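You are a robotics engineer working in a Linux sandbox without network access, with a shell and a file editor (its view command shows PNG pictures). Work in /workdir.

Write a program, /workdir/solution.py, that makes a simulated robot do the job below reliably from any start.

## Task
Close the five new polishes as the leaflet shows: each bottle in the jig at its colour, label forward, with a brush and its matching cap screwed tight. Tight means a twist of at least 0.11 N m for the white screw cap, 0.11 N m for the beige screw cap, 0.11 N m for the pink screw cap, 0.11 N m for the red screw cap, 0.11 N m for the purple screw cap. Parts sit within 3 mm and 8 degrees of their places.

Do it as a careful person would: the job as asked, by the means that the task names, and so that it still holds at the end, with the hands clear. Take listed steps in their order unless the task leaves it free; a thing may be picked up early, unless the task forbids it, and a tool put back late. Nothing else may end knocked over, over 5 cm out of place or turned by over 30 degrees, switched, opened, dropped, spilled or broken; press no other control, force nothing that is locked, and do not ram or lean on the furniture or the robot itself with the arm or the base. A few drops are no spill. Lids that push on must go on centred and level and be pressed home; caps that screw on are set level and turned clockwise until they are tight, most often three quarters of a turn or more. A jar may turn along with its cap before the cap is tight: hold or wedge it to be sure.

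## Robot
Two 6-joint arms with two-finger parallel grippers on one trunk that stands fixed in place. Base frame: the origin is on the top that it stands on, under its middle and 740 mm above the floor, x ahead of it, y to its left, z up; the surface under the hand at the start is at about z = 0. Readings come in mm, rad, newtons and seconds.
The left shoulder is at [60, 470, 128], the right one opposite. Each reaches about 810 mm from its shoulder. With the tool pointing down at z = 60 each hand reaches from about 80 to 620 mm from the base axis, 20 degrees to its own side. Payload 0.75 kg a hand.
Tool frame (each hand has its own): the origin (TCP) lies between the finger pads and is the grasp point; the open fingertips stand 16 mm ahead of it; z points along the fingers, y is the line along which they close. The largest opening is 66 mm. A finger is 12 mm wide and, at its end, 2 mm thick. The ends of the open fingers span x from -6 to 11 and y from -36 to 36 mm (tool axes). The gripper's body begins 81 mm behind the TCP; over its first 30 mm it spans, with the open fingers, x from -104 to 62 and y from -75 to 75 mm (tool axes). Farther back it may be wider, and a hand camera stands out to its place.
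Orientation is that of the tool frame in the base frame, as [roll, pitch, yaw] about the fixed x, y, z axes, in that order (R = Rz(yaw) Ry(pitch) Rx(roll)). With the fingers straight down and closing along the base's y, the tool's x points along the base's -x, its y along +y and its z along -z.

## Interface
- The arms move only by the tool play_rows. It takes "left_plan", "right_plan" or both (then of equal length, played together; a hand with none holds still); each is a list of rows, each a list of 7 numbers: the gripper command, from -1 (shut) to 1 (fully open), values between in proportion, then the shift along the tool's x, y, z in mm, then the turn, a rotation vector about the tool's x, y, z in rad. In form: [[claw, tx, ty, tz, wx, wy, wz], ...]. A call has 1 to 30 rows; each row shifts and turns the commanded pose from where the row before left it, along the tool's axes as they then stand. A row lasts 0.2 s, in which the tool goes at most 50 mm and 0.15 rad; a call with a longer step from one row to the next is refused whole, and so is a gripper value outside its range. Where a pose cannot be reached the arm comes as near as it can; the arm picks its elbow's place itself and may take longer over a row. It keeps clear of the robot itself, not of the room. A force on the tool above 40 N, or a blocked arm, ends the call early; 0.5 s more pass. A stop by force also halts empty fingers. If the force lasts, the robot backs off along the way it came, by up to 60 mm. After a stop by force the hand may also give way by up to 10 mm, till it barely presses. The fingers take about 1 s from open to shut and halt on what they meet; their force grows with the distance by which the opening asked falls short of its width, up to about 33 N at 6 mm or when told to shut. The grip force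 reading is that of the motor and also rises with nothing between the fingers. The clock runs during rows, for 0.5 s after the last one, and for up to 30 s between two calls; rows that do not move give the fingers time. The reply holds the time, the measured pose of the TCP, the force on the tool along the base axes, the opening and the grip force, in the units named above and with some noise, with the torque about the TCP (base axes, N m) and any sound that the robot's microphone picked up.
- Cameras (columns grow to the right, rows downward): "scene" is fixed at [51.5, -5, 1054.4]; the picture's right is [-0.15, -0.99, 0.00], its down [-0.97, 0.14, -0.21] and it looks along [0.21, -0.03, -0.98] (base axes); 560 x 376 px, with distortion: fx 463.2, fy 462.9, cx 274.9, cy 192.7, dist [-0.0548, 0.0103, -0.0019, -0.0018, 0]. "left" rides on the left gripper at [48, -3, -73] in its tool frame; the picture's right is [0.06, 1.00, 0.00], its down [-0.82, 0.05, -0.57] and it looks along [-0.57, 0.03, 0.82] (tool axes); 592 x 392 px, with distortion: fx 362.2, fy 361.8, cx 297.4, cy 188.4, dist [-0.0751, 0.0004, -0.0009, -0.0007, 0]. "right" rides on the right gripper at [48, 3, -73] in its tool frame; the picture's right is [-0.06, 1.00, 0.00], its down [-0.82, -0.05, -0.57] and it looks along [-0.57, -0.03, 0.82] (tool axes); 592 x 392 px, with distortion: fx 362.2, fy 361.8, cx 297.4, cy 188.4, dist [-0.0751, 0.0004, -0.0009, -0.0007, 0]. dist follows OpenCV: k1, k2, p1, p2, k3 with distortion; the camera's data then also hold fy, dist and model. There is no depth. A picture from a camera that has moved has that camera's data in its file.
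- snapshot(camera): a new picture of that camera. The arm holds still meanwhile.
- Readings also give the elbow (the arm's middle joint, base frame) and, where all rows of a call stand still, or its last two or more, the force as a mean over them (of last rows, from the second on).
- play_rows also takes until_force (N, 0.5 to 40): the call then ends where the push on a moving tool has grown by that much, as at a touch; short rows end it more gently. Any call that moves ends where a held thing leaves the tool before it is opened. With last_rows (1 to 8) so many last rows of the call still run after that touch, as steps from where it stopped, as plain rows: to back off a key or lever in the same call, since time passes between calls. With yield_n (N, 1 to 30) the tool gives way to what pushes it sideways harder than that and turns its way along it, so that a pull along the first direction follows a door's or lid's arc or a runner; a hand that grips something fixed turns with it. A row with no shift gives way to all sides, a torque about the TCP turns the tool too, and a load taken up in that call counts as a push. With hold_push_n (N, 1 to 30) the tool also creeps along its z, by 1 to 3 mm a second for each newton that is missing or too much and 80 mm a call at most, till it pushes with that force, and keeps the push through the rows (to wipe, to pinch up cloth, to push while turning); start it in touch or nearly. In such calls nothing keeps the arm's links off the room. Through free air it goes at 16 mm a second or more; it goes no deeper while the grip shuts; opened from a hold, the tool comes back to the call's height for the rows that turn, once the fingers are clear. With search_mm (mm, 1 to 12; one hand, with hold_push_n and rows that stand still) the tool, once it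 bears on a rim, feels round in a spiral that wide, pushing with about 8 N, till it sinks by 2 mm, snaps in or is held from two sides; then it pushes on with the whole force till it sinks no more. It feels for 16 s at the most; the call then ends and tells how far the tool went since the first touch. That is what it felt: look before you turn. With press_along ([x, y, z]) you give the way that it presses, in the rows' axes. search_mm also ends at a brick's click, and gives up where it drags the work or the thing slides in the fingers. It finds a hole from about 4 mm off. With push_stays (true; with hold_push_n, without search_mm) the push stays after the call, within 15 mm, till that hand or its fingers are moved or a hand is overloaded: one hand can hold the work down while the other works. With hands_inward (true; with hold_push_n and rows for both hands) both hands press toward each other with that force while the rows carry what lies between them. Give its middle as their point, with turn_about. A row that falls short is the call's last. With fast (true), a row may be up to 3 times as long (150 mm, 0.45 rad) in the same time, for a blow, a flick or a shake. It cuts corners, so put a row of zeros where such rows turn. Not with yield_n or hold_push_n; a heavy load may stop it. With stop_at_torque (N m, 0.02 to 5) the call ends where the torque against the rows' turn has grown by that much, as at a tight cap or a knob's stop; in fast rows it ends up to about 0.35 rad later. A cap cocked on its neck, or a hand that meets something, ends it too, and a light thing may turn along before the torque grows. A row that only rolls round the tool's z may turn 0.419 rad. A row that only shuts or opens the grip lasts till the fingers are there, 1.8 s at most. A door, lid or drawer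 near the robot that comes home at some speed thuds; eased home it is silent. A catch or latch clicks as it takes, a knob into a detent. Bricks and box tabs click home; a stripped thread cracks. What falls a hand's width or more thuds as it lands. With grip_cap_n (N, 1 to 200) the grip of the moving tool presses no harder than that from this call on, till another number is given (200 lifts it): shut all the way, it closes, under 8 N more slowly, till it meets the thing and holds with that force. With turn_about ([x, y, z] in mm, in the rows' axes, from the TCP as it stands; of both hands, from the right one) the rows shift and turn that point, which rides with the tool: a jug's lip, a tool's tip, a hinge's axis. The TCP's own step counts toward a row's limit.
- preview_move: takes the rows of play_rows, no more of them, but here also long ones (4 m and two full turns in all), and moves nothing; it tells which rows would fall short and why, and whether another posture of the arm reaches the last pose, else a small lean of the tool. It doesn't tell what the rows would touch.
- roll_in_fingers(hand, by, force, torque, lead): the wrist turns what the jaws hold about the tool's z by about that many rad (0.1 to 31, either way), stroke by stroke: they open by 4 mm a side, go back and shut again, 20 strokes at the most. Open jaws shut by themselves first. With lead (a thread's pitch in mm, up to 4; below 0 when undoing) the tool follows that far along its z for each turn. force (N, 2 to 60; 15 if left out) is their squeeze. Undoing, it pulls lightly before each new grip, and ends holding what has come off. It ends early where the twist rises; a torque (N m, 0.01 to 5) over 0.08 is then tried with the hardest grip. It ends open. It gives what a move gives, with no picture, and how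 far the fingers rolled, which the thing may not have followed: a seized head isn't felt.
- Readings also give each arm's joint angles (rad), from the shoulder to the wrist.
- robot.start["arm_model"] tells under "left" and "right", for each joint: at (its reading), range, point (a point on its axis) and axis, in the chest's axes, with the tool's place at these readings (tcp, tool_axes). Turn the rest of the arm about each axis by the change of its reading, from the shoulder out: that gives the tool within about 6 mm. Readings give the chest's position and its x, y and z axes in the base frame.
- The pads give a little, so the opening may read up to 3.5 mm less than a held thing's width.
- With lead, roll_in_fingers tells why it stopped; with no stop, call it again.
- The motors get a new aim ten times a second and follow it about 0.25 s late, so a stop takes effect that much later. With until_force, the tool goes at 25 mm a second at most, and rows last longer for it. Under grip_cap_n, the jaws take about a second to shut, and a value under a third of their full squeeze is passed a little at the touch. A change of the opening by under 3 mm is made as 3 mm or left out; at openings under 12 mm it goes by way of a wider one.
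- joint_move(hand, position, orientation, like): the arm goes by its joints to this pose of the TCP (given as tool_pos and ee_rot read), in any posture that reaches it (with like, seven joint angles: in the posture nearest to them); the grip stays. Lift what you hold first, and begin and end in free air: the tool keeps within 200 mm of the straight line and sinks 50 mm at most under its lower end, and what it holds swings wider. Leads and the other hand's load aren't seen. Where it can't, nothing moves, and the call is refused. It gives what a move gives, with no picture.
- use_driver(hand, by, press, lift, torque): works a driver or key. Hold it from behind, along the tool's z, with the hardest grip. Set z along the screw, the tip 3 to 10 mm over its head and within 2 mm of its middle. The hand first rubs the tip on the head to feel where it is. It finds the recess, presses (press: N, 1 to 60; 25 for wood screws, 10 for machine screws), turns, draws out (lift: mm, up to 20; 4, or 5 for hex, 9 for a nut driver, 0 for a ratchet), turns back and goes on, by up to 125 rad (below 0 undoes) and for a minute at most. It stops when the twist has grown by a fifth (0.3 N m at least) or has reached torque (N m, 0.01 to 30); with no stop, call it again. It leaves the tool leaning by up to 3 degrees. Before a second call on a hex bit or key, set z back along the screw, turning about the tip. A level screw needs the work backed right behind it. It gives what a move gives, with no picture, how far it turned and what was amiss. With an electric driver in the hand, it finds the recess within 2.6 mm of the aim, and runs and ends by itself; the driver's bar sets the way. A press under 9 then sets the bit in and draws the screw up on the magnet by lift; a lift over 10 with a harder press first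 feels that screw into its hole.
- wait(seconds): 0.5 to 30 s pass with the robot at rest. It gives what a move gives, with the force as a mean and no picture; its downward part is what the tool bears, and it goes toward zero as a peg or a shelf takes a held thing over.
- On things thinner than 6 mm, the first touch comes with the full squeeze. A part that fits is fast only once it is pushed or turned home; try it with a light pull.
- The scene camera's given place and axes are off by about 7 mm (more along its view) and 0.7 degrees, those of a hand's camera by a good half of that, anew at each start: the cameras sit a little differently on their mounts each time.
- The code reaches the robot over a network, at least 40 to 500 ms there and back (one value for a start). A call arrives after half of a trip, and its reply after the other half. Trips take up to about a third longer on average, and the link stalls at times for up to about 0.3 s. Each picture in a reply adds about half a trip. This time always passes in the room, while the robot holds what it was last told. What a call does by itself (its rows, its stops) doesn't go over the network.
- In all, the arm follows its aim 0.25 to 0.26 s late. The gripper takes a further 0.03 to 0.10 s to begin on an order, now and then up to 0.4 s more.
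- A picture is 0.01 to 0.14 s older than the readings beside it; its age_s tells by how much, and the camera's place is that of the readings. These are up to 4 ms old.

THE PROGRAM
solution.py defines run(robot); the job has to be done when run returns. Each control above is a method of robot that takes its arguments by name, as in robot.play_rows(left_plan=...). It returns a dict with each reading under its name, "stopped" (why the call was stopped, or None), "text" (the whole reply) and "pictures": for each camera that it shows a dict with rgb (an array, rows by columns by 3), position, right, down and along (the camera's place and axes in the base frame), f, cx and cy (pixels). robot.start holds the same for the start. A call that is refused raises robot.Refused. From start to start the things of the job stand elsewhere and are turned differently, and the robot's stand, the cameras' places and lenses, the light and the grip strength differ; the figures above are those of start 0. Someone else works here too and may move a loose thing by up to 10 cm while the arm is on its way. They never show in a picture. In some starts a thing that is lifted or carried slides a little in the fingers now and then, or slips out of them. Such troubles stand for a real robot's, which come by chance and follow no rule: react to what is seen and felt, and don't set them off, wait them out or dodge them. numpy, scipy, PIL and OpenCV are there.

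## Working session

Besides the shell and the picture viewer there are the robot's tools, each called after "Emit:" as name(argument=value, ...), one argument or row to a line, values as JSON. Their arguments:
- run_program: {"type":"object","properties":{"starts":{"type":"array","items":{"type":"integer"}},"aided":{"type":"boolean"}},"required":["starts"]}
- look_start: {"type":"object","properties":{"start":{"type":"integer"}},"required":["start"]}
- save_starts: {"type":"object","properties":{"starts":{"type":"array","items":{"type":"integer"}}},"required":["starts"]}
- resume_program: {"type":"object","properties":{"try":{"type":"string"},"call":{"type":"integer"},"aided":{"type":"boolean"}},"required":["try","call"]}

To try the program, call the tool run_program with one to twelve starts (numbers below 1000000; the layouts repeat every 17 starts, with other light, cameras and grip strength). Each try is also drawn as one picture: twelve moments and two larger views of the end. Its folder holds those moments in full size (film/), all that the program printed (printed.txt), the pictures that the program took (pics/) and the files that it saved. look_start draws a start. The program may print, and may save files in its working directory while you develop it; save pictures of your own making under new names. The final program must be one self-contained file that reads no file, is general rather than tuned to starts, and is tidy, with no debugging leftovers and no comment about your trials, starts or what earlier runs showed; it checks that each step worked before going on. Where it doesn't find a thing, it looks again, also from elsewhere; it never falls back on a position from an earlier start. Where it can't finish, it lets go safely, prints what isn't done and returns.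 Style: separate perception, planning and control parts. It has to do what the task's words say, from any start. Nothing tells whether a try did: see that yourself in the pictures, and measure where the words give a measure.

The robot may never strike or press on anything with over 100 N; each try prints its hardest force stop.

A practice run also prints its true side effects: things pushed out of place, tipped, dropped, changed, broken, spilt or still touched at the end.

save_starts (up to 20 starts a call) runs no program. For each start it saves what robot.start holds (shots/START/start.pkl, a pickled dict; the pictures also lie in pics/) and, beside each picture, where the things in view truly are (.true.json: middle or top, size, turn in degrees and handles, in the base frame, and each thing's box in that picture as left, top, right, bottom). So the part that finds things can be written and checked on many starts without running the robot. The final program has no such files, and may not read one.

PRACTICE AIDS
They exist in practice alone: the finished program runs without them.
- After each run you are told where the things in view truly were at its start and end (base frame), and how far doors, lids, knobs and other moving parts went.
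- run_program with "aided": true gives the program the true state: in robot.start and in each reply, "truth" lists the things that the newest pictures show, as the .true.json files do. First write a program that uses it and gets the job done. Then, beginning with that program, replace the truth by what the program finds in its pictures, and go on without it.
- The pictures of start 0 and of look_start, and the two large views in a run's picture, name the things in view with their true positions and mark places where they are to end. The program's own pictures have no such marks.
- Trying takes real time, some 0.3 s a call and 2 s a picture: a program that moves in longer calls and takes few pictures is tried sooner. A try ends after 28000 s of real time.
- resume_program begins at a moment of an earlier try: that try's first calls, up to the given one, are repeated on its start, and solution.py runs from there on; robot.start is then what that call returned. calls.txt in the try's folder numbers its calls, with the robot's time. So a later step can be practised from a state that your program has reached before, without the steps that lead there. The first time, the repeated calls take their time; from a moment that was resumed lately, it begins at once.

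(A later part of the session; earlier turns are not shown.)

```bash
cd /workdir/dev/src; cat a_geometry.py g_arm.py
```

```text
"""Close five nail polishes: bottles into the jig, brushes into the bottles, caps on and tight.

Lengths are in mm, angles in rad unless a name or a docstring says degrees. A pose is a 4 x 4 matrix.
"""
import itertools
from dataclasses import dataclass, field

import cv2
import numpy as np
from scipy.optimize import least_squares, lsq_linear
from scipy.spatial.transform import Rotation

# ======================================================================================================================
# Geometry and kinematics
# ======================================================================================================================

X, Y, Z = range(3)
UP = np.array([0.0, 0.0, 1.0])
HANDS = ("left", "right")
SHOULDER = {"left": np.array([60.0, 470.0, 128.0]), "right": np.array([60.0, -470.0, 128.0])}
UPPER_ARM, FOREARM, WRIST_TO_TCP = np.array([59.55, 0.0, 300.0]), 300.0, 199.8
JOINT_RANGE = np.array([[-2.6, 2.6], [-1.6, 1.2], [0.3, 3.0], [-2.2, 2.2], [0.3, 2.17], [-3.0, 3.0]])


def shift(x=0.0, y=0.0, z=0.0):
    """Pose(s) that only translate."""
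    offset = np.stack(np.broadcast_arrays(x, y, z), -1)
    pose = np.tile(np.eye(4), offset.shape[:-1] + (1, 1))
    pose[..., :3, 3] = offset
    return pose


def turn(axis, angle):
    """Pose(s) that only rotate about one axis."""
    pose = np.tile(np.eye(4), np.shape(angle) + (1, 1))
    i, j = (axis + 1) % 3, (axis + 2) % 3
    pose[..., i, i] = pose[..., j, j] = np.cos(angle)
    pose[..., j, i] = np.sin(angle)
    pose[..., i, j] = -np.sin(angle)
    return pose


def make_pose(axes, position):
    pose = shift(*np.moveaxis(np.asarray(position, float), -1, 0))
    pose[..., :3, :3] = axes
    return pose


def inverse(pose):
    return np.linalg.inv(pose)


def apply(pose, points):
    """Points (m, 3) carried by pose(s) (..., 4, 4)."""
    return np.atleast_2d(points) @ np.swapaxes(pose[..., :3, :3], -1, -2) + pose[..., None, :3, 3]


def nudge(pose, step):
    """The pose moved by step[:3] and turned about its own origin by the rotation vector step[3:]."""
    return make_pose(Rotation.from_rotvec(step[3:]).as_matrix() @ pose[:3, :3], pose[:3, 3] + step[:3])


def gap(pose, origin):
    """The step that nudges origin onto pose."""
    spin = Rotation.from_matrix(pose[..., :3, :3] @ np.swapaxes(origin[..., :3, :3], -1, -2)).as_rotvec()
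    return np.concatenate([pose[..., :3, 3] - origin[..., :3, 3], spin], -1)


def unit(vector):
    return vector / (np.linalg.norm(vector, axis=-1, keepdims=True) + 1e-9)


def bearing(vector):
    return np.arctan2(vector[..., Y], vector[..., X])


def grid(*axes):
    """All combinations of the given values, one flat array for each argument."""
    return [a.ravel() for a in np.meshgrid(*axes, indexing="ij")]


def attitude(heading, lean):
    """A tool that points down, its camera facing the heading, its fingers leaning that way by lean."""
    return turn(Z, heading) @ turn(Y, np.pi - np.asarray(lean))


def forward(hand, q):
    """Poses of the elbow and of the tool at joint angles (..., 6)."""
    elbow = shift(*SHOULDER[hand]) @ turn(Z, q[..., 0]) @ turn(Y, q[..., 1]) @ shift(*UPPER_ARM) @ turn(Y, q[..., 2])
    wrist = elbow @ shift(z=FOREARM) @ turn(Z, q[..., 3]) @ turn(Y, q[..., 4]) @ turn(Z, q[..., 5])
    return elbow, wrist @ shift(z=WRIST_TO_TCP)


def backward(hand, tool):
    """Joint angles for tool pose(s), elbow up; not a number where the pose is too far."""
    wrist = tool[..., :3, 3] - WRIST_TO_TCP * tool[..., :3, Z] - SHOULDER[hand]
    upper, crank = np.linalg.norm(UPPER_ARM), np.arctan2(UPPER_ARM[X], UPPER_ARM[Z])
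    cosine = ((wrist ** 2).sum(-1) - upper ** 2 - FOREARM ** 2) / (2 * upper * FOREARM)
    bend = np.arccos(np.where(np.abs(cosine) < 1, cosine, np.nan))
    q0, q2 = bearing(wrist), bend + crank
    q1 = (np.arctan2(np.hypot(wrist[..., X], wrist[..., Y]), wrist[..., Z]) - crank
          - np.arctan2(FOREARM * np.sin(bend), upper + FOREARM * np.cos(bend)))
    rest = turn(Y, -q1 - q2) @ turn(Z, -q0) @ tool
    return np.stack([q0, q1, q2, bearing(rest[..., Z]), np.arccos(np.clip(rest[..., Z, Z], -1, 1)),
                     np.arctan2(rest[..., Z, Y], -rest[..., Z, X])], -1)


def joint_room(q):
    """How far the angles stay inside their ranges; negative when they do not."""
    return np.nan_to_num(np.minimum(q - JOINT_RANGE[:, 0], JOINT_RANGE[:, 1] - q).min(-1), nan=-1.0)


def slack(q):
    """How far each joint trails its aim; the shoulder's friction grows with the load of the outstretched arm."""
    reach = np.linalg.norm(UPPER_ARM) * np.sin(q[1] + np.arctan2(UPPER_ARM[X], UPPER_ARM[Z])) + FOREARM * np.sin(q[1] + q[2])
    return np.array([0.0015, 0.001 + 2.5e-5 * abs(reach), 0.005, 0.0015, 0.0015, 0.002])


class ArmModel:
    """Where an arm and its camera truly are at given motor readings, by errors that calibration finds."""

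    # Expected sizes of the joints' offsets, the base's shift and turn, and the camera's shift and turn on its mount.
    SPREAD = np.array([0.012, 0.005, 0.005, 0.04, 0.035, 0.035, 6, 2.5, 1.2, 0.003, 0.003, 0.001,
                       3.5, 3, 3, 0.006, 0.006, 0.006])

    def __init__(self, hand, mount):
        self.hand, self.mount = hand, mount
        self.table_tints = []    # the colour that this arm's camera gives to the table, picture by picture
        self.mishaps = []        # tool poses at which this arm has failed
        self.set_errors(np.zeros(len(self.SPREAD)))

    def set_errors(self, errors):
        self.errors = errors
        self.base = nudge(shift(*SHOULDER[self.hand]), errors[6:12]) @ shift(*-SHOULDER[self.hand])
        self.lens = nudge(self.mount, errors[12:])

    def links(self, q):
        return [self.base @ pose for pose in forward(self.hand, q + self.errors[:6])]

    def tool(self, q):
        return self.links(q)[1]

    def camera(self, q):
        return self.tool(q) @ self.lens

    def joints(self, tool):
        return backward(self.hand, inverse(self.base) @ tool) - self.errors[:6]


# ======================================================================================================================
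# Control: one arm
# ======================================================================================================================

class Setback(Exception):
    """A step did not go as planned; the job looks again and tries anew."""


class Arm:
    """Moves one hand to true poses, making up for the friction in its joints."""

    STIR = np.array([0.001, 0.003, 0.002, 0.002, 0.002, 0.003])     # smaller steps do not count as a joint's motion
    LEEWAYS = np.array([0.15, 0.15, 1.2, 0.014, 0.014, 0.014])      # shifts and turns that matter equally when steering
    TOUCH = 7.0                                                     # N; friction alone reads as less than this

    def __init__(self, robot, hand):
        self.robot, self.hand, self.reply = robot, hand, robot.start
        self.model = ArmModel(hand, inverse(self.read_pose()) @ camera_pose(robot.start["pictures"][hand]))
        self.aim = self.q               # where the joints are told to be
        self.trend = np.zeros(6)        # the way each joint went last
        self.driven = np.zeros(6, bool)
        self.width = self.opening

    def read_pose(self):
        axes = Rotation.from_euler("xyz", self.reply[self.hand + "_ee_rot"]).as_matrix()
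        return make_pose(axes, self.reply[self.hand + "_tool_pos"])

    @property
    def q(self):
        return backward(self.hand, self.read_pose())

    @property
    def pose(self):
        return self.model.tool(self.q)

    @property
    def opening(self):
        return self.reply[self.hand + "_opening"]

    @property
    def push(self):
        """The force in N with which the hand presses down."""
        return self.reply.get(self.hand + "_mean force", self.reply[self.hand + "_force"])[Z]

    @property
    def twist(self):
        """The torque in N m that the wrist exerts about the tool's axis."""
        return -float(np.dot(self.reply[self.hand + "_moment"], self.read_pose()[:3, Z]))

    def play(self, steps, rest=0, **options):
        """Play rows (shift and turn in the tool's axes) and some still ones; return why they stopped, if they did."""
        claw = float(np.clip(self.width / 33 - 1, -1, 1))
        rows = [[claw, *map(float, step)] for step in list(steps) + [np.zeros(6)] * rest]
        for first in range(0, len(rows), 30):
            try:
                self.reply = self.robot.play_rows(**{self.hand + "_plan": rows[first:first + 30]}, **options)
            except self.robot.Refused as refusal:
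                self.aim = self.q
                raise Setback(f"a move was refused: {refusal}") from None
            if self.reply["stopped"] or "out of reach" in self.reply["text"]:
                self.aim = self.q
                return self.reply["stopped"] or "out of reach"
        return None

    def command(self, aims, rest):
        """Send the joints' aims through these values, the first of which is the present one."""
        poses = forward(self.hand, np.array(aims))[1]
        steps = gap(inverse(poses[:-1]) @ poses[1:], np.eye(4))
        parts = np.ceil(np.maximum(np.linalg.norm(steps[:, :3], axis=1) / 49, np.linalg.norm(steps[:, 3:], axis=1) / 0.148))
        if parts.max() > 1:
            finer = [np.linspace(a, b, int(max(n, 1)) + 1)[1:] for a, b, n in zip(aims, aims[1:], parts)]
            return self.command([aims[0], *np.vstack(finer)], rest)
        self.aim = aims[-1]
        stopped = self.play(steps, rest)
        if stopped:
            raise Setback(f"the {self.hand} arm was stopped: {stopped}")

    def drive(self, targets, rest):
        """Go through joint angles, each joint's aim leading it by as much as its friction takes."""
        if np.isnan(targets).any():
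            raise Setback("a pose is out of reach")
        before, aims = self.q, [self.aim]
        lead, self.driven = self.aim - before, np.zeros(6, bool)
        for q in targets:
            moves = np.abs(q - before) > self.STIR
            self.trend, before = np.where(moves, np.sign(q - before), self.trend), np.where(moves, q, before)
            self.driven |= moves
            lead = np.where(self.driven, self.trend * slack(q), lead)
            aims.append(q + lead)
        self.command(aims, rest)

    def learn(self):
        """After a move through free air, take what friction does not explain for an offset of the joints."""
        q = self.q
        lead = self.aim - q
        self.aim = q + np.clip(lead + 0.7 * self.driven * (self.trend * slack(q) - lead), -slack(q), slack(q))

    def follow(self, path, rest=2):
        """Go through true tool poses in free air."""
        self.drive(self.model.joints(np.asarray(path)), rest)
        self.learn()

    def steer(self, goal, point):
        """Step toward a goal so that a point of the tool gets to its place.

        Shoulder and elbow are hard to reverse by a known amount, so a slight tilt of the wrist is preferred to that.
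        """
        q, exact = self.q, self.model.joints(goal)
        if not np.isnan(exact).any():
            effect = gap(self.model.tool(exact + 1e-4 * np.eye(6)) @ shift(*point), goal @ shift(*point)) / 1e-4
            effect, heavy = effect.T / self.LEEWAYS[:, None], self.trend * [0, 1, 1, 0, 0, 0]
            onward = lsq_linear(effect, effect @ (exact - q), (np.where(heavy > 0, 0, -1), np.where(heavy < 0, 0, 1)), "bvls")
            if onward.cost < 1.0:
                exact = q + onward.x
        self.drive([exact], rest=2)

    def offset(self, goal, point):
        """Where a point of the tool is, from its place in the goal."""
        return (apply(self.pose, point) - apply(goal, point))[0]

    def centre(self, goal, point, within):
        """Without changing its height, bring a point of the tool over its place in the goal."""
        trail=[]
        for tries in range(5):
            offset = self.offset(goal, point)
            trail.append(round(float(np.hypot(*offset[:2])),1))
            if np.hypot(*offset[:2]) < within * (1 + tries / 5):
                break
            self.steer(shift(z=offset[Z]) @ goal, point)
            self.learn()
        if len(trail)>1: say('   centre',trail)

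    def descend(self, goal, point, until=0.0, step=6.0):
        """Lower a point of the tool straight toward its place, till it is this high over it or borne; return its height."""
        level = height = self.offset(goal, point)[Z]
        trail=[]
        while height > until + 0.9 and height - level < (2.5 if self.push > self.TOUCH else 9):
            asked = max((height - until) / np.ceil((height - until) / step), 2)
            level -= asked
            self.steer(shift(z=level) @ goal, point)
            before, height = height, self.offset(goal, point)[Z]
            trail.append(f"{np.hypot(*self.offset(goal,point)[:2]):.1f}/{height:.1f}({height-level:+.1f},{self.push:.0f}N)")
            if before - height > asked / 2 and self.push < self.TOUCH:
                self.learn()
                level = height
        say('   descend',until,*trail,np.degrees(gap(goal,self.pose)[3:]).round(1))
        return height

    def relax(self):
        """Stop pressing on whatever the hand touches."""
        self.command([self.aim, self.q], rest=2)

    def rise(self, height):
        """Go straight up, as far as the arm reaches."""
        path = line(self.pose, shift(z=height) @ self.pose, 10)
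        reached = np.cumprod(joint_room(self.model.joints(path)) > -0.05).astype(bool)
        if reached.any():
            self.follow(path[reached])

    def jaws(self, width):
        if abs(width - self.width) > 0.5:
            self.width = width
            self.play([], rest=4)

    def snap(self):
        return View(self.robot.snapshot(camera=self.hand)["pictures"][self.hand], self.model, self.opening)

    def roll(self, angle, step, lead=0.0, rest=0, **options):
        """Turn about the tool's axis alone, advancing by the lead for each turn."""
        count = max(1, int(np.ceil(abs(angle) / step)))
        row = np.array([0, 0, lead / (2 * np.pi), 0, 0, 1]) * angle / count
        self.aim = backward(self.hand, forward(self.hand, self.aim)[1] @ shift(z=row[Z] * count) @ turn(Z, angle))
        return self.play([row] * count, rest, **options)
```

```bash
cd /workdir/dev/src; cat h_watch.py
```

```text
# ======================================================================================================================
# Control: moving about and looking
# ======================================================================================================================

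SEEN = {BOTTLES: 0.6, BRUSHES: 0.55, CAPS: 0.7}     # the likeness from which a part counts as seen
OVER_ALL = box(shift(), (1200, 1400, 124))          # the space that loose parts may fill


class Robot:
    """Both arms, of which one works while the other waits at its side."""

    def __init__(self, robot, scene):
        self.scene = scene
        self.arms = [Arm(robot, hand) for hand in HANDS]
        self.waiting = set()

    def arm_of(self, model):
        return next(arm for arm in self.arms if arm.model is model)

    def nearest_first(self, point):
        return sorted(self.arms, key=lambda arm: np.linalg.norm(point[:2] - SHOULDER[arm.hand][:2]))

    def go(self, arm, goal, load=None, left_out=()):
        """Move a hand through free air; False if there is no free way."""
        body = np.vstack([hand_spheres(max(arm.opening, arm.width))] + ([] if load is None else [load]))
        path = route(arm.model, arm.pose, goal, body, self.scene.obstacles(*left_out))
        if path is None:
            say('   no route',arm.hand,arm.pose[:3,3],goal[:3,3])
            return False
        self.waiting.discard(arm)
        arm.follow(path, rest=3)
        return True

    def park(self, arm):
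        if arm not in self.waiting:
            if not self.go(arm, shift(250, 0.93 * SHOULDER[arm.hand][Y], 220) @ attitude(0, 0)):
                raise Setback(f"the {arm.hand} arm finds no way to its side")
            self.waiting.add(arm)

    def make_way(self, arm):
        for other in self.arms:
            if other is not arm:
                self.park(other)

    def usable(self, arm, tools):
        """Which of these poses an open hand may take to look from."""
        obstacles = self.scene.obstacles() + [OVER_ALL]
        return ((joint_room(arm.model.joints(tools)) > 0.12)
                & (clearance(arm.model, tools, hand_spheres(66), obstacles) > 12))

    def look_from(self, arm, tools):
        """A picture from the first of these poses that the arm can get to, or None."""
        for tool in tools[self.usable(arm, tools)][:3]:
            self.make_way(arm)
            if self.go(arm, tool):
                arm.jaws(66)
                return arm.snap()
        return None

    def overview(self, point, arm=None, far=300):
        """A picture of the table around a point, or None."""
        for arm in [arm] if arm else self.nearest_first(point):
            outward = bearing(point - SHOULDER[arm.hand])
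            view = self.look_from(arm, viewpoints(arm.model, point, outward + np.array([0, 0.6, -0.6, 1.5, -1.5]),
                                                  np.radians([-20, -10, 0, -30, 15]), [far, far - 50]))
            if view:
                return view
        return None


class Watch:
    """Keeps the scene true to the table by looking with the hand cameras."""

    SURVEY = ((330, 390), (330, 240), (330, 80), (220, 0), (110, 80), (110, 240), (220, 160), (200, 390))
    WIDER = ((420, 0), (420, 160), (450, 320), (400, 480), (20, 160), (20, 300), (240, 500))
    # Views of the jig: how far along it, the heading against the way from the shoulder, the lean (degrees), the range.
    CALIBRATION = ((-70, -70, -15, 200), (70, -70, 15, 240), (0, -35, 35, 220), (0, 0, -25, 300), (-70, 0, 0, 190),
                   (70, 10, -10, 190), (0, 35, 25, 260), (70, 70, -15, 200), (-70, 70, 15, 220), (0, 130, 0, 220))

    def __init__(self, robot, scene):
        self.robot, self.scene = robot, scene
        self.sightings = []

    def sweep(self, places):
        """Pictures of these places, mirrored for the right arm."""
        views = [self.robot.overview(np.array([x, np.sign(SHOULDER[arm.hand][Y]) * y, 0.0]), arm)
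                 for arm in self.robot.arms for x, y in places]
        return [view for view in views if view]

    def sight_jig(self, view):
        """Improve the calibration by a view, if the jig shows in it."""
        view.update()
        fit = find_jig(view, self.scene.jig)
        if fit:
            self.sightings.append((view, inverse(view.pose) @ fit.pose, fit.information))
            self.scene.jig, misfits = calibrate(self.sightings, fit.pose if self.scene.jig is None else self.scene.jig)
            say('  jig',view.model.hand,round(fit.quality,2),misfits[-1].round(1))

    def calibrate(self):
        for arm in self.robot.arms:
            side = np.sign(SHOULDER[arm.hand][Y])
            for along, heading, lean, far in self.CALIBRATION:
                target = apply(self.scene.jig, [along, 0, JIG_SIZE[Z]])[0]
                headings = bearing(target - SHOULDER[arm.hand]) + side * np.radians(heading) * np.array([1, 0.6])
                view = self.robot.look_from(arm, viewpoints(arm.model, target, headings,
                                                            np.radians([lean, lean / 2, 0, 15, 30]), [far, far + 40]))
                if view:
                    self.sight_jig(view)
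                    yield view
        while True:
            self.scene.jig, misfits = calibrate(self.sightings, self.scene.jig)
            if misfits.max() < 5:
                break
            say('  outlier',misfits.max())
            self.sightings.pop(np.argmax(misfits))
        say('CAL',{a.hand:a.model.errors.tolist() for a in self.robot.arms})
        if any(sum(view.model is arm.model for view, _, _ in self.sightings) < 5 for arm in self.robot.arms):
            raise Setback("the jig was not seen often enough to calibrate the arms")

    def map_scene(self):
        """Survey the table, calibrate both arms on the jig, and find all things."""
        scene, views = self.scene, []
        for places in (self.SURVEY, self.WIDER):
            views += self.sweep(places)
            for view in views:
                self.sight_jig(view)
            if scene.jig is not None:
                break
        else:
            raise Setback("the jig was not found")
        for view in views:
            view.update()
        scene.leaflet = find_leaflet(views)
        views += list(self.calibrate())
        for view in views:
            view.update()
        scene.leaflet, scene.rack = find_leaflet(views), find_rack(views)
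        if scene.leaflet is None or scene.rack is None:
            views += self.sweep(self.WIDER)
            scene.leaflet, scene.rack = find_leaflet(views), find_rack(views)
        if scene.leaflet is None or scene.rack is None:
            raise Setback("the leaflet or the brush rack was not found")
        for brush, hole in zip(scene.brushes, HOLES):
            brush.pose, brush.sunk = scene.rack @ shift(*hole), BRUSHES.entry
        for pair in zip(scene.bottles, scene.caps):
            self.recognise(views, pair)
        self.sightings.clear()
        for part in scene.parts:
            if part.pose is None:
                self.search(part, required=False)
        scene.no_room = [column(*part.middle[:2], 60, BOARD_TOP) for part in scene.bottles if part.pose is not None]
        scene.mapped = True
        say('MAP jig',scene.jig[:2,3],np.degrees(bearing(scene.jig[:3,X])),'leaflet',scene.leaflet[:2,3],'rack',scene.rack[:2,3])

    def recognise(self, views, parts):
        """Look for parts of one colour in these views, wherever no other part is known to be."""
        others = [other.middle for other in self.scene.parts if other.pose is not None and other not in parts]
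        spots = [spot for spot in colour_spots(views, parts[0].colour) if self.scene.is_open_ground(spot)]
        options = []
        for part in parts:
            fits = [(pose, like) for pose, like in (fit_part(views, part, spot) for spot in spots) if like > SEEN[part.kind]]
            options.append([(None, 0.0)] + [(pose, like) for pose, like in fits if all(
                np.linalg.norm((pose @ part.kind.middle)[:3, 3] - other) > 18 for other in others)])

        def worth(choice):
            middles = [(pose @ part.kind.middle)[:3, 3] for part, (pose, _) in zip(parts, choice) if pose is not None]
            apart = all(np.linalg.norm(a - b) > 18 for a, b in itertools.combinations(middles, 2))
            return apart * sum(like for _, like in choice)

        for part, (pose, like) in zip(parts, max(itertools.product(*options), key=worth)):
            if pose is not None:
                part.pose, part.sunk, part.views, part.oriented = pose, -1.0, [], False
                say('  found',part,part.middle,round(like,2))
        return all(part.pose is not None for part in parts)

    def search(self, part, required=True):
        """Look for a part around where it was last seen, then all over the table."""
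        near = [] if part.last is None else [part.last + [x, y, 0] for x, y in ((0, 0), (90, 0), (-90, 0), (0, 90), (0, -90))]
        everywhere = [np.array([x, side * y, 0.0]) for x, y in self.SURVEY + self.WIDER for side in (1, -1)]
        if part.last is not None:
            everywhere.sort(key=lambda point: np.linalg.norm(point - part.last))
        for point in near + everywhere:
            view = self.robot.overview(point * [1, 1, 0], far=260)
            if view and self.recognise([view], [part]):
                return
        if required:
            raise Setback(f"the {part} was not found")

    def lose(self, part):
        if part.pose is not None:
            say('  LOST',part,part.middle)
            part.last = part.middle
        part.pose, part.views, part.pocket, part.sunk, part.oriented = None, [], None, -1.0, False

    def follow_up(self, part, view):
        """Add a view to what is known of a loose part. False if the part is not where it was thought to be."""
        views = best_views(part.views, part.middle, 3) + [view]
        if len(part.views) >= 2 or part.sunk > 0:
            pose, _ = refit(views, part, part.pose)
        else:
            pose, _ = fit_part(views, part, part.middle)
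        alone, like = (None, 0.0) if pose is None else refit([view], part, pose, slide=1.5)
        say('  follow',part,len(part.views),None if pose is None else (gap(pose@part.kind.middle,part.pose@part.kind.middle)[:3],gap(alone,pose)*[1,1,1,57,57,57]),round(like,2))
        if like < SEEN[part.kind] or np.linalg.norm(gap(alone @ part.kind.middle, pose @ part.kind.middle)[:3]) > 2.5:
            return False
        part.pose = pose
        part.views.append(view)
        if part.kind is BRUSHES:
            part.oriented = True
        elif not part.oriented or len(part.views) <= 2:
            evidence = face_evidence(part, part.views, self.blinds(part))
            part.pose = telling_faces(part)[np.argmax(evidence)][0]
            part.oriented = np.diff(np.sort(evidence)[-2:])[0] > 1.35
            say('  evidence',part,evidence,part.oriented)
        return True

    def blinds(self, part):
        """What may hide a part from a camera."""
        return self.scene.furniture() + self.scene.bodies(part)

    def observe(self, view, target):
        """Follow the target and the loose parts around it in a new view. False if one of them has been moved."""
        in_place = True
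        for part in self.scene.parts:
            if part.pose is None or part.pocket is not None or part.kind is BRUSHES and part is not target:
                continue
            top = apply(part.pose, [0, 0, 0.6 * part.kind.height])
            plain = (view.shows(apply(part.pose, part.outline[:, POINT])).mean() > 0.9 and view.scale(part.middle) > 1.1
                     and unhidden(view.eye, top + circle(9, 0, 6), self.blinds(part)))
            if (part is target or plain) and not self.follow_up(part, view):
                if part is target or cover(view, part, part.pose)[1] < 0.2:
                    in_place = False
                    self.lose(part)
                    self.recognise([view], [part])
        return in_place

    def close_view(self, part):
        """A picture of a part from where it tells most that is not yet known, or None."""
        blinds, faces = self.blinds(part), []
        if not part.oriented and part.kind is not BRUSHES:
            evidence = face_evidence(part, part.views, blinds)
            faces = [face for (_, face), known in zip(telling_faces(part), evidence) if known > -1.4]
        earlier = [unit(view.eye - part.middle) for view in part.views]
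        top = apply(part.pose, [0, 0, (max(part.sunk, 0) + part.kind.height) / 2])[0]
        for arm in self.robot.nearest_first(top):
            tools = viewpoints(arm.model, top, np.arange(0, 6.28, np.pi / 8), np.radians([-25, -10, 5, 20, 30]), [165, 190, 220])
            tools = tools[self.robot.usable(arm, tools)]
            eyes = (tools @ arm.model.lens)[:, :3, 3]
            worth = [sum(legibility(part, eye, face, blinds) for face in faces)
                     + min([1.0] + [np.linalg.norm(unit(eye - top) - way) / 0.7 for way in earlier])
                     + 2.0 * unhidden(eye, top + circle(7, 0, 4), blinds) - np.linalg.norm(eye - top) / 150 for eye in eyes]
            effort = np.abs(arm.model.joints(tools) - arm.q).max(1)
            view = self.robot.look_from(arm, tools[np.argsort(0.06 * effort - np.array(worth))])
            if view:
                return view
        return None

    def study(self, part):
        """Look at a loose part until its pose, and which way round it is, are sure."""
        for _ in range(9):
            if part.pose is None:
                self.search(part)
            if part.oriented and len(part.views) >= 2:
                return
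            view = self.close_view(part)
            if view is None:
                break
            self.observe(view, part)
        part.views = []
        raise Setback(f"the {part} could not be made out")
```

```bash
cd /workdir/dev/src; cat i_hands.py j_job.py; cat ../devlog.py ../build.sh
```

```text
# ======================================================================================================================
# Control: taking, setting and screwing
# ======================================================================================================================

def receiver(kind, pocket):
    """The outline, in the jig's frame, of what takes a part of this kind at a pocket."""
    def placed(outline, sunk, seat):
        return outline[outline[:, Z] > sunk] + np.r_[POCKETS[pocket, :2], seat, np.zeros(10)]

    if kind is BOTTLES:
        return JIG
    neck = placed(BOTTLE, 30, BOTTLES.seat)
    return neck if kind is BRUSHES else np.vstack([neck, placed(BRUSH, BRUSHES.entry, BRUSHES.seat)])


class Handling:
    """What the hands do with the parts."""

    def __init__(self, robot, watch, scene):
        self.robot, self.watch, self.scene = robot, watch, scene
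        self.arm = self.part = self.hold = None     # the working arm, what it holds, and that part's pose in the tool

    def has_grip(self, arm, kind):
        return -3.8 < arm.opening - kind.width < 1.5

    def take(self, move):
        part, kind, arm = move.part, move.part.kind, self.robot.arm_of(move.model)
        self.robot.make_way(arm)
        self.arm = arm
        if not self.robot.go(arm, shift(z=STANDOFF) @ part.pose @ move.grip):
            raise Setback(f"there is no free way to the {part}")
        arm.jaws(kind.width + LEEWAY)
        pinch = (PAD, 0, TIP - 5)
        for height in (STANDOFF, 24):
            if height < STANDOFF:
                arm.descend(part.pose @ move.grip, pinch, height, step=12)
            before = part.pose
            if not self.watch.observe(arm.snap(), part) or np.abs(gap(part.pose, before)[3:]).max() > 0.4:
                raise Setback(f"something was moved near the {part}")
        goal = part.pose @ move.grip
        arm.model.mishaps.append(goal)
        arm.centre(goal, pinch, 1.5)
        if arm.descend(goal, pinch) > 3:
            raise Setback(f"the hand does not get down to the {part}")
        arm.centre(goal, pinch, 1.2)
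        arm.jaws(0)
        say('  gripped',part,arm.opening,gap(arm.pose,goal)*[1,1,1,57,57,57])
        if not self.has_grip(arm, kind):
            arm.jaws(kind.width + LEEWAY)
            part.views = []
            raise Setback(f"the fingers missed the {part}")
        arm.model.mishaps.pop()
        at_pinch = shift(z=kind.pinches[0][0])
        planned, found = inverse(move.grip) @ at_pinch, inverse(arm.pose) @ part.pose @ at_pinch
        self.part, self.hold = part, nudge(planned, gap(found, planned) * [1, 0, 1, 0, 1, 0]) @ inverse(at_pinch)
        depth = max(part.sunk, 0)
        self.watch.lose(part)
        self.check_hold(arm.snap())
        arm.rise(max(depth + 14, 30))
        self.check_hold(arm.snap())

    def check_hold(self, view):
        """Make sure that the part is still in the fingers, and see how it sits there."""
        part = self.part
        if not self.has_grip(self.arm, part.kind):
            raise Setback(f"the {part} slipped out of the fingers")
        hold, like = fit_held(view, part, self.hold)
        at=shift(z=part.kind.pinches[0][0])
        say('  HOLD',part,gap(hold@at,self.hold@at)*[1,1,1,57,57,57],round(like,2),self.hold[:3].ravel().round(4).tolist())
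        view.hide(silhouette(view, part, view.tool @ hold))
        return hold

    def aim(self, view, goal, pocket):
        """The goal as the picture shows it."""
        if pocket is None:
            return goal
        fit = fit_outline([view], receiver(self.part.kind, pocket), self.scene.jig,
                          trust([1.0, 1.0, 0.4, 0.02, 0.02, 0.02]), (5, 3, 2, 1.3))
        say('  AIM',gap(fit.pose,self.scene.jig)[:3],round(fit.quality,2),round(fit.shown,2))
        if fit.quality < 0.35:
            return goal
        return shift(*gap(fit.pose, self.scene.jig)[:2]) @ goal

    def set(self, goal, pocket):
        """Set the held part at the goal: in its place at a pocket or, with none, on the table."""
        arm, part, kind = self.arm, self.part, self.part.kind
        entry = 0.0 if pocket is None else kind.entry
        goals = twins(kind, goal)
        worth = ease(arm.model, goals @ inverse(self.hold), kind, self.scene.obstacles())
        goal, high = goals[np.argmax(worth)], max(STANDOFF, entry + 14)
        if not np.isfinite(worth.max()) or not self.robot.go(arm, shift(z=high) @ goal @ inverse(self.hold),
                                                             held_spheres(kind, self.hold)):
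            raise Setback(f"there is no free way for the {part}")
        for height in (entry + 12, entry + 4, entry + 4):
            view = arm.snap()
            hold = self.check_hold(view)
            tool, foot = self.aim(view, goal, pocket) @ inverse(hold), hold[:3, 3]
            offset = arm.offset(tool, foot)
            say('  over',height,offset)
            if np.hypot(*offset[:2]) < 0.8 and offset[Z] < entry + 6:
                break
            arm.descend(tool, foot, height, step=9 if height > entry + 4 else 5)
            arm.centre(tool, foot, 0.7 if height < entry + 12 else 1.5)
        left = arm.descend(tool, foot)
        if left > 3.5:
            arm.relax()
            arm.rise(entry + 12 - left)
            raise Setback(f"the {part} does not go in")
        arm.relax()
        arm.jaws(kind.width + LEEWAY)
        part.pose, part.pocket, part.oriented = goal, pocket, pocket is not None
        part.sunk = -1.0 if pocket is None or kind is CAPS else entry
        self.part = None
        arm.rise(STANDOFF)
        if pocket is not None:
            self.check_seat(part, arm.snap())

    def check_seat(self, part, view):
        pose, like = refit([view], part, part.pose, slide=2.0, tilt=3.0)
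        at=shift(z=(max(part.sunk,0)+part.kind.height)/2)
        say('  SEAT',part,gap(pose@at,part.pose@at)*[1,1,1,57,57,57],round(like,2))

    def screw(self, cap):
        """Turn a cap that has been set on its bottle until it is tight."""
        seat = self.scene.seat(CAPS, cap.pocket)
        sweeps = [(arm, *screwing_sweep(arm.model, seat, self.scene.obstacles(cap))) for arm in self.robot.nearest_first(seat[:3, 3])]
        arm, start, span = max(sweeps, key=lambda sweep: sweep[2] + 0.3 * (sweep[0] is self.arm and sweep[2] > 0
                                                                          and sweep[0].model.joints(sweep[1])[2] > 0.7))
        if span < 0.5:
            raise Setback(f"no hand can turn the {cap}")
        self.robot.make_way(arm)
        self.arm = arm
        if not self.robot.go(arm, shift(z=STANDOFF) @ start):
            raise Setback(f"there is no free way to the {cap}")
        arm.jaws(CAPS.width + LEEWAY + 2)
        self.check_seat(cap, arm.snap())
        turned, pinch = 0.0, (0, 0, TIP - 5)
        arm.descend(start, pinch, 16, step=10)
        arm.centre(start, pinch, 1.0)
        while turned < 3.2 * 2 * np.pi:
            sunk = min(turned * THREAD_PITCH / (2 * np.pi), CAPS.seat - TIGHT_SEAT)
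            arm.descend(start, pinch, 1 - sunk)
            arm.centre(start, pinch, 0.7)
            arm.jaws(0)
            if not self.has_grip(arm, CAPS):
                raise Setback(f"the fingers missed the {cap}")
            begin = arm.q[5]
            stopped = arm.roll(span, 0.12, THREAD_PITCH, stop_at_torque=0.1)
            say('  stroke',arm.hand,round(arm.q[5]-begin,2),arm.pose[:3,3]-start[:3,3],arm.twist,arm.reply[arm.hand+'_force'],arm.opening,stopped)
            while stopped and arm.twist < 0.19 and arm.q[5] < begin + span + 0.15:
                arm.roll(0.04, 0.04, THREAD_PITCH, rest=2)
                say('   creep',round(arm.q[5]-begin,2),round(arm.twist,3))
            turned += arm.q[5] - begin
            cap.tight = arm.twist >= 0.19
            arm.aim = arm.q
            arm.jaws(CAPS.width + LEEWAY + 2)
            if cap.tight:
                break
            arm.roll(begin - arm.q[5], 0.4, rest=1)
        say('  SCREWED',cap,cap.tight,round(turned/6.283,2))
        cap.pose = shift(z=TIGHT_SEAT - CAPS.seat) @ seat
        arm.rise(STANDOFF)
        self.check_seat(cap, arm.snap())
        if not cap.tight:
            raise Setback(f"the {cap} does not get tight")

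    def recover(self):
        """After a setback, get the working hand clear."""
        arm, part = self.arm, self.part
        if arm is None:
            return
        if part is not None and not self.has_grip(arm, part.kind):
            part.last, self.part = arm.pose[:3, 3], None
        if self.part is None and arm.width < 1:
            arm.jaws(arm.opening + LEEWAY + 2)
        if arm.pose[Z, 3] < 125:
            arm.rise(125 - arm.pose[Z, 3])


# ======================================================================================================================
# The job
# ======================================================================================================================

class Job:
    """The leaflet's steps in their order: all bottles, all brushes, then the caps."""

    TRIES = 8

    def __init__(self, robot):
        self.scene = Scene()
        self.robot = Robot(robot, self.scene)
        self.watch = Watch(self.robot, self.scene)
        self.handling = Handling(self.robot, self.watch, self.scene)
        self.models = [arm.model for arm in self.robot.arms]

    def plan(self, parts, pocket):
        """The best next move that brings one of these parts to the pocket."""
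        goal = self.scene.seat(parts[0].kind, pocket)
        planners = [Planner(self.models, self.scene, part) for part in parts if part.pose is not None]
        moves = [move for move in (planner.move(goal) for planner in planners) if move]
        if not any(move.worth > 1.85 for move in moves):
            moves += [move for move in (planner.detour(goal) for planner in planners[:1]) if move]
        if not moves:
            raise Setback(f"no hand can bring the {parts[0]} to its place")
        return max(moves, key=lambda move: move.worth - 0.5 * (not move.final))

    def bring(self, parts, pocket):
        """One move of one of these parts toward the pocket."""
        handling = self.handling
        if handling.part is None:
            part = parts[0] if len(parts) == 1 or any(part.pose is None for part in parts) else self.plan(parts, pocket).part
            self.watch.study(part)
            self.move = self.plan([part], pocket)
            say('MOVE',part,pocket,self.move.model.hand,np.degrees(np.arccos(-self.move.grip[Z,Z])).round(),np.degrees(np.arccos(-(part.pose@self.move.grip)[Z,Z])).round(),self.move.final,round(self.move.worth,1),part.middle)
            handling.take(self.move)
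        handling.set(self.move.goal, pocket if self.move.final else None)

    def persist(self, step, done):
        for _ in range(self.TRIES):
            if done():
                return
            try:
                step()
            except Setback as setback:
                print("trying again:", setback)
                say('SETBACK',setback)
                self.handling.recover()
        if not done():
            raise Setback("too many setbacks")

    def pockets(self, hand):
        """The pockets, those far from this arm first."""
        return sorted(range(5), key=lambda i: -np.linalg.norm(self.scene.seat(BOTTLES, i)[:2, 3] - SHOULDER[hand][:2]))

    def work(self):
        scene = self.scene
        self.watch.map_scene()
        for pocket in self.pockets("left"):
            bottle = scene.bottles[pocket]
            self.persist(lambda: self.bring([bottle], pocket), lambda: bottle.pocket is not None)
        for pocket in self.pockets("right"):
            self.persist(lambda: self.bring([brush for brush in scene.brushes if brush.pocket is None], pocket),
                         lambda: any(brush.pocket == pocket for brush in scene.brushes))
        for pocket in self.pockets("right"):
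            cap = scene.caps[pocket]
            self.persist(lambda: self.bring([cap], pocket) if cap.pocket is None else self.handling.screw(cap), lambda: cap.tight)


def run(robot):
    job = Job(robot)
    try:
        job.work()
    except Setback as setback:
        print("not finished:", setback)
        say('GIVE UP',setback)
    for arm in job.robot.arms:
        job.robot.park(arm)


import pickle as _pk, time as _tm
_LOG=[]; _OUT=open('out.txt','w')
np.set_printoptions(precision=2,suppress=True,linewidth=200,legacy='1.25')
def say(*a): print(f'[{len(_LOG)-1}]',*a,file=_OUT,flush=True)
def _slim(r):
    r=dict(r); r['pictures']={c:{**p,'rgb':cv2.imencode('.png',p['rgb'])[1]} for c,p in r.get('pictures',{}).items()}; return r
class _Spy:
    def __init__(s,r): s.r=r; s.start=r.start; s.Refused=r.Refused; _LOG.append(('start',{},_slim(r.start)))
    def __getattr__(s,n):
        f=getattr(s.r,n)
        def g(**k):
            r=f(**k); _LOG.append((n,k,_slim(r)))
            if r.get('stopped') or 'sound' in r.get('text',''): say('   !!',r.get('stopped'),[l for l in r['text'].split('\n') if 'sound' in l])
            return r
        return g
_run=run
def run(robot):
    t=_tm.process_time()
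    try: _run(_Spy(robot))
    except Exception:
        import traceback; say(traceback.format_exc()); raise
    finally:
        import resource; say('cpu',_tm.process_time()-t,'MB',resource.getrusage(0).ru_maxrss//1024); _pk.dump(_LOG,open('log.pkl','wb'))
cd /workdir/dev; cat src/[a-z]_*.py devlog.py > ../solution.py; python -m pyflakes ../solution.py 2>/dev/null; python -c "compile(open('/workdir/solution.py').read(),'s','exec')"; wc -l ../solution.py
```

```bash
cd /workdir/dev/src; cat e_space.py f_plan.py
```

```text
# ======================================================================================================================
# Planning: room to move
# ======================================================================================================================

def spheres(radius, xs, ys, zs):
    return np.column_stack(grid(xs, ys, zs, [radius]))


def finger_points(opening, side, step=5.0):
    """Points along the four long edges of one finger, in the tool frame, section by section."""
    zs = np.r_[np.arange(FINGER[0, 0], -10, -step), np.arange(-10, FINGER[-1, 0] - 1, -2 * step)]
    x0, x1, inner, outer = (np.interp(-zs, -FINGER[:, 0], FINGER[:, i]) for i in range(1, 5))
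    return np.stack([np.c_[x, side * (opening / 2 + y), zs] for x in (x0, x1) for y in (inner, outer)], 1)


def hand_spheres(opening):
    """The gripper as spheres (x, y, z, radius) in the tool frame; the bulky parts carry a safety margin."""
    edges = np.vstack([finger_points(opening, side) for side in (-1, 1)])
    fingers = np.vstack([edges.reshape(-1, 3), ((edges[:, :2] + edges[:, 2:]) / 2).reshape(-1, 3)])
    return np.vstack([
        np.c_[fingers, np.clip(-0.06 * fingers[:, Z], 0, 3)],
        spheres(19, [-19, 13], np.linspace(-62, 62, 7), [-87]),                # rail
        spheres(14, [32, 48], [0], [-78]),                                     # camera
        spheres(16, [-96], [-14, 14], [-104, -118]),                           # box on the back of the hand
        spheres(18, [-74, -50], [-12, 12], [-120]),
        spheres(48, [0], [0], [-140, -170, -200])])                            # wrist


def box(pose, size, centre=(0, 0, 0), rounding=0.0):
    """An obstacle: a box about a centre in the frame pose, its upright edges rounded."""
    return inverse(pose @ shift(*centre)), np.array(size) / 2 - [rounding, rounding, 0], rounding


def column(x, y, radius, height):
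    return box(shift(x, y), (2 * radius, 2 * radius, 2 * height), rounding=radius)


def distance(points, obstacle):
    to_box, half, rounding = obstacle
    excess = np.abs(points @ to_box[:3, :3].T + to_box[:3, 3]) - half
    flat = np.hypot(np.maximum(excess[..., X], 0), np.maximum(excess[..., Y], 0))
    flat += np.minimum(np.maximum(excess[..., X], excess[..., Y]), 0) - rounding
    height = excess[..., Z]
    return np.hypot(np.maximum(flat, 0), np.maximum(height, 0)) + np.minimum(np.maximum(flat, height), 0)


def clearance(model, tools, body, obstacles, enough=20.0):
    """For each tool pose, the least distance of the body's spheres and the forearm from table and obstacles.

    It is negative for a pose that the arm cannot take.
    """
    q = model.joints(tools)
    result = np.full(len(tools), -99.0)
    reached = joint_room(q) > 0
    if reached.any():
        forearm = spheres(42, [0], [0], np.linspace(0, FOREARM - 40, 6))
        points = np.concatenate([apply(tools[reached], body[:, :3]),
                                 apply(model.links(q[reached])[0], forearm[:, :3])], 1)
        radii = np.r_[body[:, 3], forearm[:, 3]]
        room = np.minimum((points[..., Z] - radii).min(1), enough)
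        middle = points.mean(0)
        scatter = np.linalg.norm(points - middle, axis=2).max(0) + radii
        for obstacle in obstacles:
            near = distance(middle, obstacle) < scatter + enough
            if near.any():
                room = np.minimum(room, (distance(points[:, near], obstacle) - radii[near]).min(1))
        result[reached] = room
    return result


def line(start, goal, step):
    """Poses after start on the straight way to goal."""
    change = gap(goal, start)
    count = int(max(1, np.ceil(np.linalg.norm(change[:3]) / step), np.ceil(np.linalg.norm(change[3:]) / 0.1)))
    return np.array([nudge(start, change * (i + 1) / count) for i in range(count)])


def sweep(model, start, goal, step):
    """Poses after start on the way to goal along which every joint turns evenly."""
    a, b = model.joints(start), model.joints(goal)
    if np.isnan(a + b).any():
        return goal[None]
    fine = model.tool(np.linspace(a, b, 21))
    change = gap(fine[1:], fine[:-1])
    pace = np.maximum(np.linalg.norm(change[:, :3], axis=1) / step, np.linalg.norm(change[:, 3:], axis=1) / 0.12)
    return model.tool(np.linspace(a, b, int(np.ceil(20 * pace.max() + 1e-6)) + 1)[1:])


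def route(model, start, goal, body, obstacles, step=35.0):
    """A free way between two tool poses, as low and direct as it can be; None if there is none."""
    def lifted(pose, height, inward):
        back = inward * unit((SHOULDER[model.hand] - pose[:3, 3]) * [1, 1, 0])
        return shift(*back[:2], max(0.0, height - pose[Z, 3])) @ pose

    needed = min(10.0, clearance(model, np.array([start, goal]), body, obstacles).min() - 1)
    for inward, height in itertools.product((0, 50, 120), (0, 110, 140, 170, 210, 260)):
        def way(pace):
            first, second = lifted(start, height, inward), lifted(goal, height, inward)
            legs = [line(start, first, pace), sweep(model, first, second, pace), line(second, goal, pace)]
            ends = [start, first, second]
            return np.concatenate([leg for leg, end in zip(legs, ends) if not np.allclose(leg[-1], end)] or legs[:1])

        if clearance(model, way(10.0), body, obstacles).min() > max(needed, -20):
            return way(step)
    return None


def viewpoints(model, target, headings, leans, ranges, row=-0.12):
    """Tool poses from which the camera sees the target from a distance, a little above the picture's middle."""
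    heading, lean, far = grid(headings, leans, ranges)
    seen = apply(model.lens, far[:, None] * unit(np.array([0, row, 1.0])))
    return shift(*target) @ attitude(heading, lean) @ shift(*-seen.T)


# ======================================================================================================================
# Planning: the scene, grips and moves
# ======================================================================================================================

TIP, PAD = FINGER[0, 0], 3.2    # z of the fingertips and x of their middle, in the tool frame
LEEWAY = 9.0                    # how much wider than a part the fingers open
STANDOFF = 45.0                 # how far above a grip the hand arrives and leaves
BASES = {hand: column(*SHOULDER[hand][:2], 110, 82) for hand in HANDS}
ROBOT = [column(0, 0, 50, 50), column(0, 0, 40, 100), column(0, 0, 21, 1100), *BASES.values(),
         *(column(*SHOULDER[hand][:2], 55, 180) for hand in HANDS)]


class Scene:
    """Where the things are, as far as that is known."""

    def __init__(self):
        self.jig = self.rack = self.leaflet = None
        self.mapped = False
        self.bottles, self.caps = ([Part(kind, colour) for colour in range(5)] for kind in (BOTTLES, CAPS))
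        self.brushes = [Part(BRUSHES, WHITE, oriented=True) for _ in range(5)]
        self.no_room = []       # ground that is not bare table

    @property
    def parts(self):
        return self.bottles + self.brushes + self.caps

    def seat(self, kind, pocket):
        """The pose of a part that has been set in its place."""
        return self.jig @ shift(*POCKETS[pocket, :2], kind.seat)

    def furniture(self):
        stand = box(shift(400) @ turn(Z, -np.pi / 2) @ turn(X, np.radians(54)), (700, 340, 200), (0, 170, -100))
        if self.leaflet is not None:
            stand = box(self.leaflet @ SHEET, (*SHEET_SIZE + [30, 10], 200), (0, 0, -95))
        right_end = -530 if self.rack is None else self.rack[Y, 3] - 355
        things = ROBOT + [stand, box(shift(690, right_end - 200), (1000, 400, 2000)), box(shift(y=805), (2000, 400, 2000))]
        if self.jig is not None:
            things.append(box(self.jig, JIG_SIZE, (0, 0, JIG_SIZE[Z] / 2)))
        if self.rack is not None:
            things.append(box(self.rack, RACK_SIZE, (0, 0, RACK_SIZE[Z] / 2)))
            things.append(box(self.rack, BOARD_SIZE * [1, 1, 2], BOARD_MIDDLE, 10))
        return things

    def bodies(self, *left_out):
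        return [box(part.pose, (2 * half, 2 * half, top - foot), (0, 0, (foot + top) / 2), min(half, 4.5 if half == 14 else half))
                for part in self.parts if part.pose is not None and part not in left_out
                for half, foot, top in part.kind.sections]

    def obstacles(self, *left_out):
        """All that a hand must keep clear of; until the parts have been mapped, that is all the space they could fill."""
        unknown = [] if self.mapped else [box(shift(), (1200, 1400, 140))]
        return self.furniture() + self.bodies(*left_out) + unknown

    def is_open_ground(self, point):
        """Whether a part could lie there: on the table, and not in the robot or behind the leaflet's foot."""
        along, behind, _ = apply(inverse(self.leaflet), point)[0]
        return (point[X] > -60 and abs(point[Y]) < 620 and not (behind > -8 and abs(along) < 260 + behind / 2)
                and min(distance(point, obstacle) for obstacle in ROBOT) > 0)

    def free_spots(self, part, count=6):
        """Well spread places on the bare table with the most room around them."""
        points = np.column_stack(grid(np.arange(90, 400, 20), np.arange(-380, 381, 20), [2.0]))
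        room = np.min([distance(points, obstacle) for obstacle in self.obstacles(part) + self.no_room], 0)
        worth = np.minimum(room, 75) - 0.03 * np.abs(points[:, Y]) - 0.03 * np.abs(points[:, X] - 230)
        spots = []
        for i in np.argsort(-worth):
            if room[i] > 32 and self.is_open_ground(points[i]) and all(np.linalg.norm(points[i] - s) > 90 for s in spots):
                spots.append(points[i])
        return spots[:count]


def held_spheres(kind, hold):
    """A held part as spheres in the tool frame."""
    rows = [[0, 0, z, half * (1.25 if half == 14 else 1)] for half, foot, top in kind.sections
            for z in np.linspace(foot + 0.7 * half, top - 0.7 * half, 4)]
    return np.c_[apply(hold, np.array(rows)[:, :3]), np.array(rows)[:, 3]]


def grips(kind):
    """Tool poses in a part's frame, and how much each is disliked."""
    side, lean, choice = grid(np.arange(4 if kind.square else 1) * np.pi / 2, np.radians(kind.leans), range(len(kind.pinches)))
    height, depth = np.array(kind.pinches)[choice].T
    blind = np.clip(-lean, 0, 0.4)      # leaning this way, the camera sees little of the part's lower end
    return shift(z=height) @ attitude(side, lean) @ shift(-PAD, 0, depth - TIP), 0.35 * choice + blind * (1 if kind is BRUSHES else 0.1)


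def twins(kind, pose):
    """The poses that come to the same; for a part that lies, only those that let the fingers close about level."""
    if kind.square:
        return pose[None]
    if is_upright(pose):
        return pose @ turn(Z, np.arange(0, 6.28, np.pi / 12))
    return pose @ turn(Z, np.add(*grid([0, np.pi], np.radians([0, -12, 12, -24, 24]))))


def ease(model, tools, kind, obstacles):
    """How easily an arm works at these tool poses and on the way down to them: up to 3, or -inf where it cannot."""
    flat = tools.reshape(-1, 4, 4)
    body = hand_spheres(kind.width + LEEWAY)
    result = np.full(len(flat), -np.inf)
    room = np.min([joint_room(model.joints(shift(z=height) @ flat)) for height in (0, STANDOFF + 10)], 0)
    able = np.flatnonzero((room > 0.07) & (apply(flat, body[-20:, :3])[..., Z].min(1) > 15))
    low = clearance(model, flat[able], body, obstacles, 4)
    able, low = able[low > 0.8], low[low > 0.8]
    above = np.min([clearance(model, shift(z=height) @ flat[able], body, obstacles, 8) for height in (8, 22, STANDOFF)], 0)
    value = np.minimum(low / 3, 1) + above / 8 + np.minimum(room[able] / 0.3, 1)
    lean = np.arccos(np.clip(-flat[able, Z, Z], -1, 1))
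    value -= 0.6 * lean + 1.5 * np.maximum(lean - 0.9, 0) + 1.5 * np.abs(flat[able, Z, Y])
    from_base = (distance(apply(flat[able], body[:, :3]), BASES[model.hand]) - body[:, 3]).min(1, initial=18)
    value -= (18 - from_base) / 12
    for mishap in model.mishaps:
        value -= np.exp(-((gap(flat[able], mishap) / [25, 25, 25, 0.3, 0.3, 0.3]) ** 2).sum(1))
    result[able] = np.where(above > 0.8, value, -np.inf)
    return result.reshape(tools.shape[:-2])


@dataclass
class Move:
    """One hand takes a part with this grip (its pose in the part's frame) and sets it at the goal."""
    model: ArmModel
    part: Part
    grip: np.ndarray
    goal: np.ndarray
    final: bool     # False where the part is only laid down, to be taken anew
    worth: float


class Planner:
    """Finds how a part gets to its goal: in one move or, where no grip suits both ends, by way of the table."""

    def __init__(self, models, scene, part):
        self.models, self.scene, self.part = models, scene, part
        self.grips, self.dislike = grips(part.kind)
        self.obstacles = scene.obstacles(part)
        lowest = apply(part.pose, part.kind.outline[:, POINT])[:, Z].min()
        if BOARD_TOP / 2 < lowest < 1.5 * BOARD_TOP and part.kind is not CAPS and part.sunk < 0:
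            self.obstacles.append(column(*part.middle[:2], 45, BOARD_TOP))
        self.taking = {model: self.rate(model, part.pose) for model in models}

    def rate(self, model, pose, among=None):
        """The ease of each grip (columns) on each twin (rows) of a pose; only grips among the given ones are rated."""
        poses = twins(self.part.kind, pose)
        among = np.ones(len(self.grips), bool) if among is None else among
        result = np.full((len(poses), len(self.grips)), -np.inf)
        result[:, among] = ease(model, poses[:, None] @ self.grips[among], self.part.kind, self.obstacles)
        return result

    def worth(self, first, second):
        first, second = first.max(0), second.max(0)
        return 0.6 * np.minimum(first, second) + 0.2 * (first + second) - self.dislike

    def move(self, goal, final=True):
        """The best single move to the goal, or None."""
        moves = []
        for model, taking in self.taking.items():
            worth = self.worth(taking, self.rate(model, goal, np.isfinite(taking.max(0))))
            best = np.argmax(worth)
            if np.isfinite(worth[best]):
                twin = twins(self.part.kind, self.part.pose)[np.argmax(taking[:, best])]
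                moves.append(Move(model, self.part, inverse(self.part.pose) @ twin @ self.grips[best], goal, final, worth[best]))
        return max(moves, key=lambda move: move.worth, default=None)

    def detour(self, goal):
        """The best move to a place on the table from which another leads to the goal, or None."""
        setting = {model: self.rate(model, goal) for model in self.models}
        best, most = None, -np.inf
        for rest in table_rests(self.scene, self.part):
            onward = max(self.worth(self.rate(model, rest, np.isfinite(there.max(0))), there).max()
                         for model, there in setting.items())
            move = self.move(rest, final=False) if onward > most else None
            if move and min(move.worth, onward) > most:
                best, most = move, min(move.worth, onward)
        return best


def table_rests(scene, part):
    """Poses in which a part may be put down on the bare table."""
    for spot, (tilt, height) in itertools.product(scene.free_spots(part), part.kind.rests[:1 if part.kind.square else 2]):
        for yaw in np.arange(0, 6.28, np.pi / 6) if tilt or part.kind.square else [0.0]:
            yield shift(*spot[:2], height) @ turn(Z, yaw) @ turn(Y, np.radians(tilt)) @ inverse(part.kind.middle)


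def screwing_sweep(model, cap, obstacles):
    """An upright tool pose on the cap and the widest turn of the wrist that is free from there; None if none is."""
    q = model.joints(cap @ shift(z=CAPS.height - 5) @ attitude(0.0, 0.0))
    if np.isnan(q).any():
        return None, 0.0
    angles = np.linspace(-2.8, 2.8, 57)
    tools = model.tool(np.c_[np.tile(q[:5], (len(angles), 1)), angles])
    body = hand_spheres(CAPS.width + LEEWAY + 2)
    free = np.min([clearance(model, shift(z=height) @ tools, body, obstacles) for height in (-7, 0, 25)], 0) > 3
    runs = [list(run) for is_free, run in itertools.groupby(range(len(angles)), lambda i: free[i]) if is_free]
    if not runs:
        return None, 0.0
    run = max(runs, key=len)
    return tools[run[0]], angles[run[-1]] - angles[run[0]]
```

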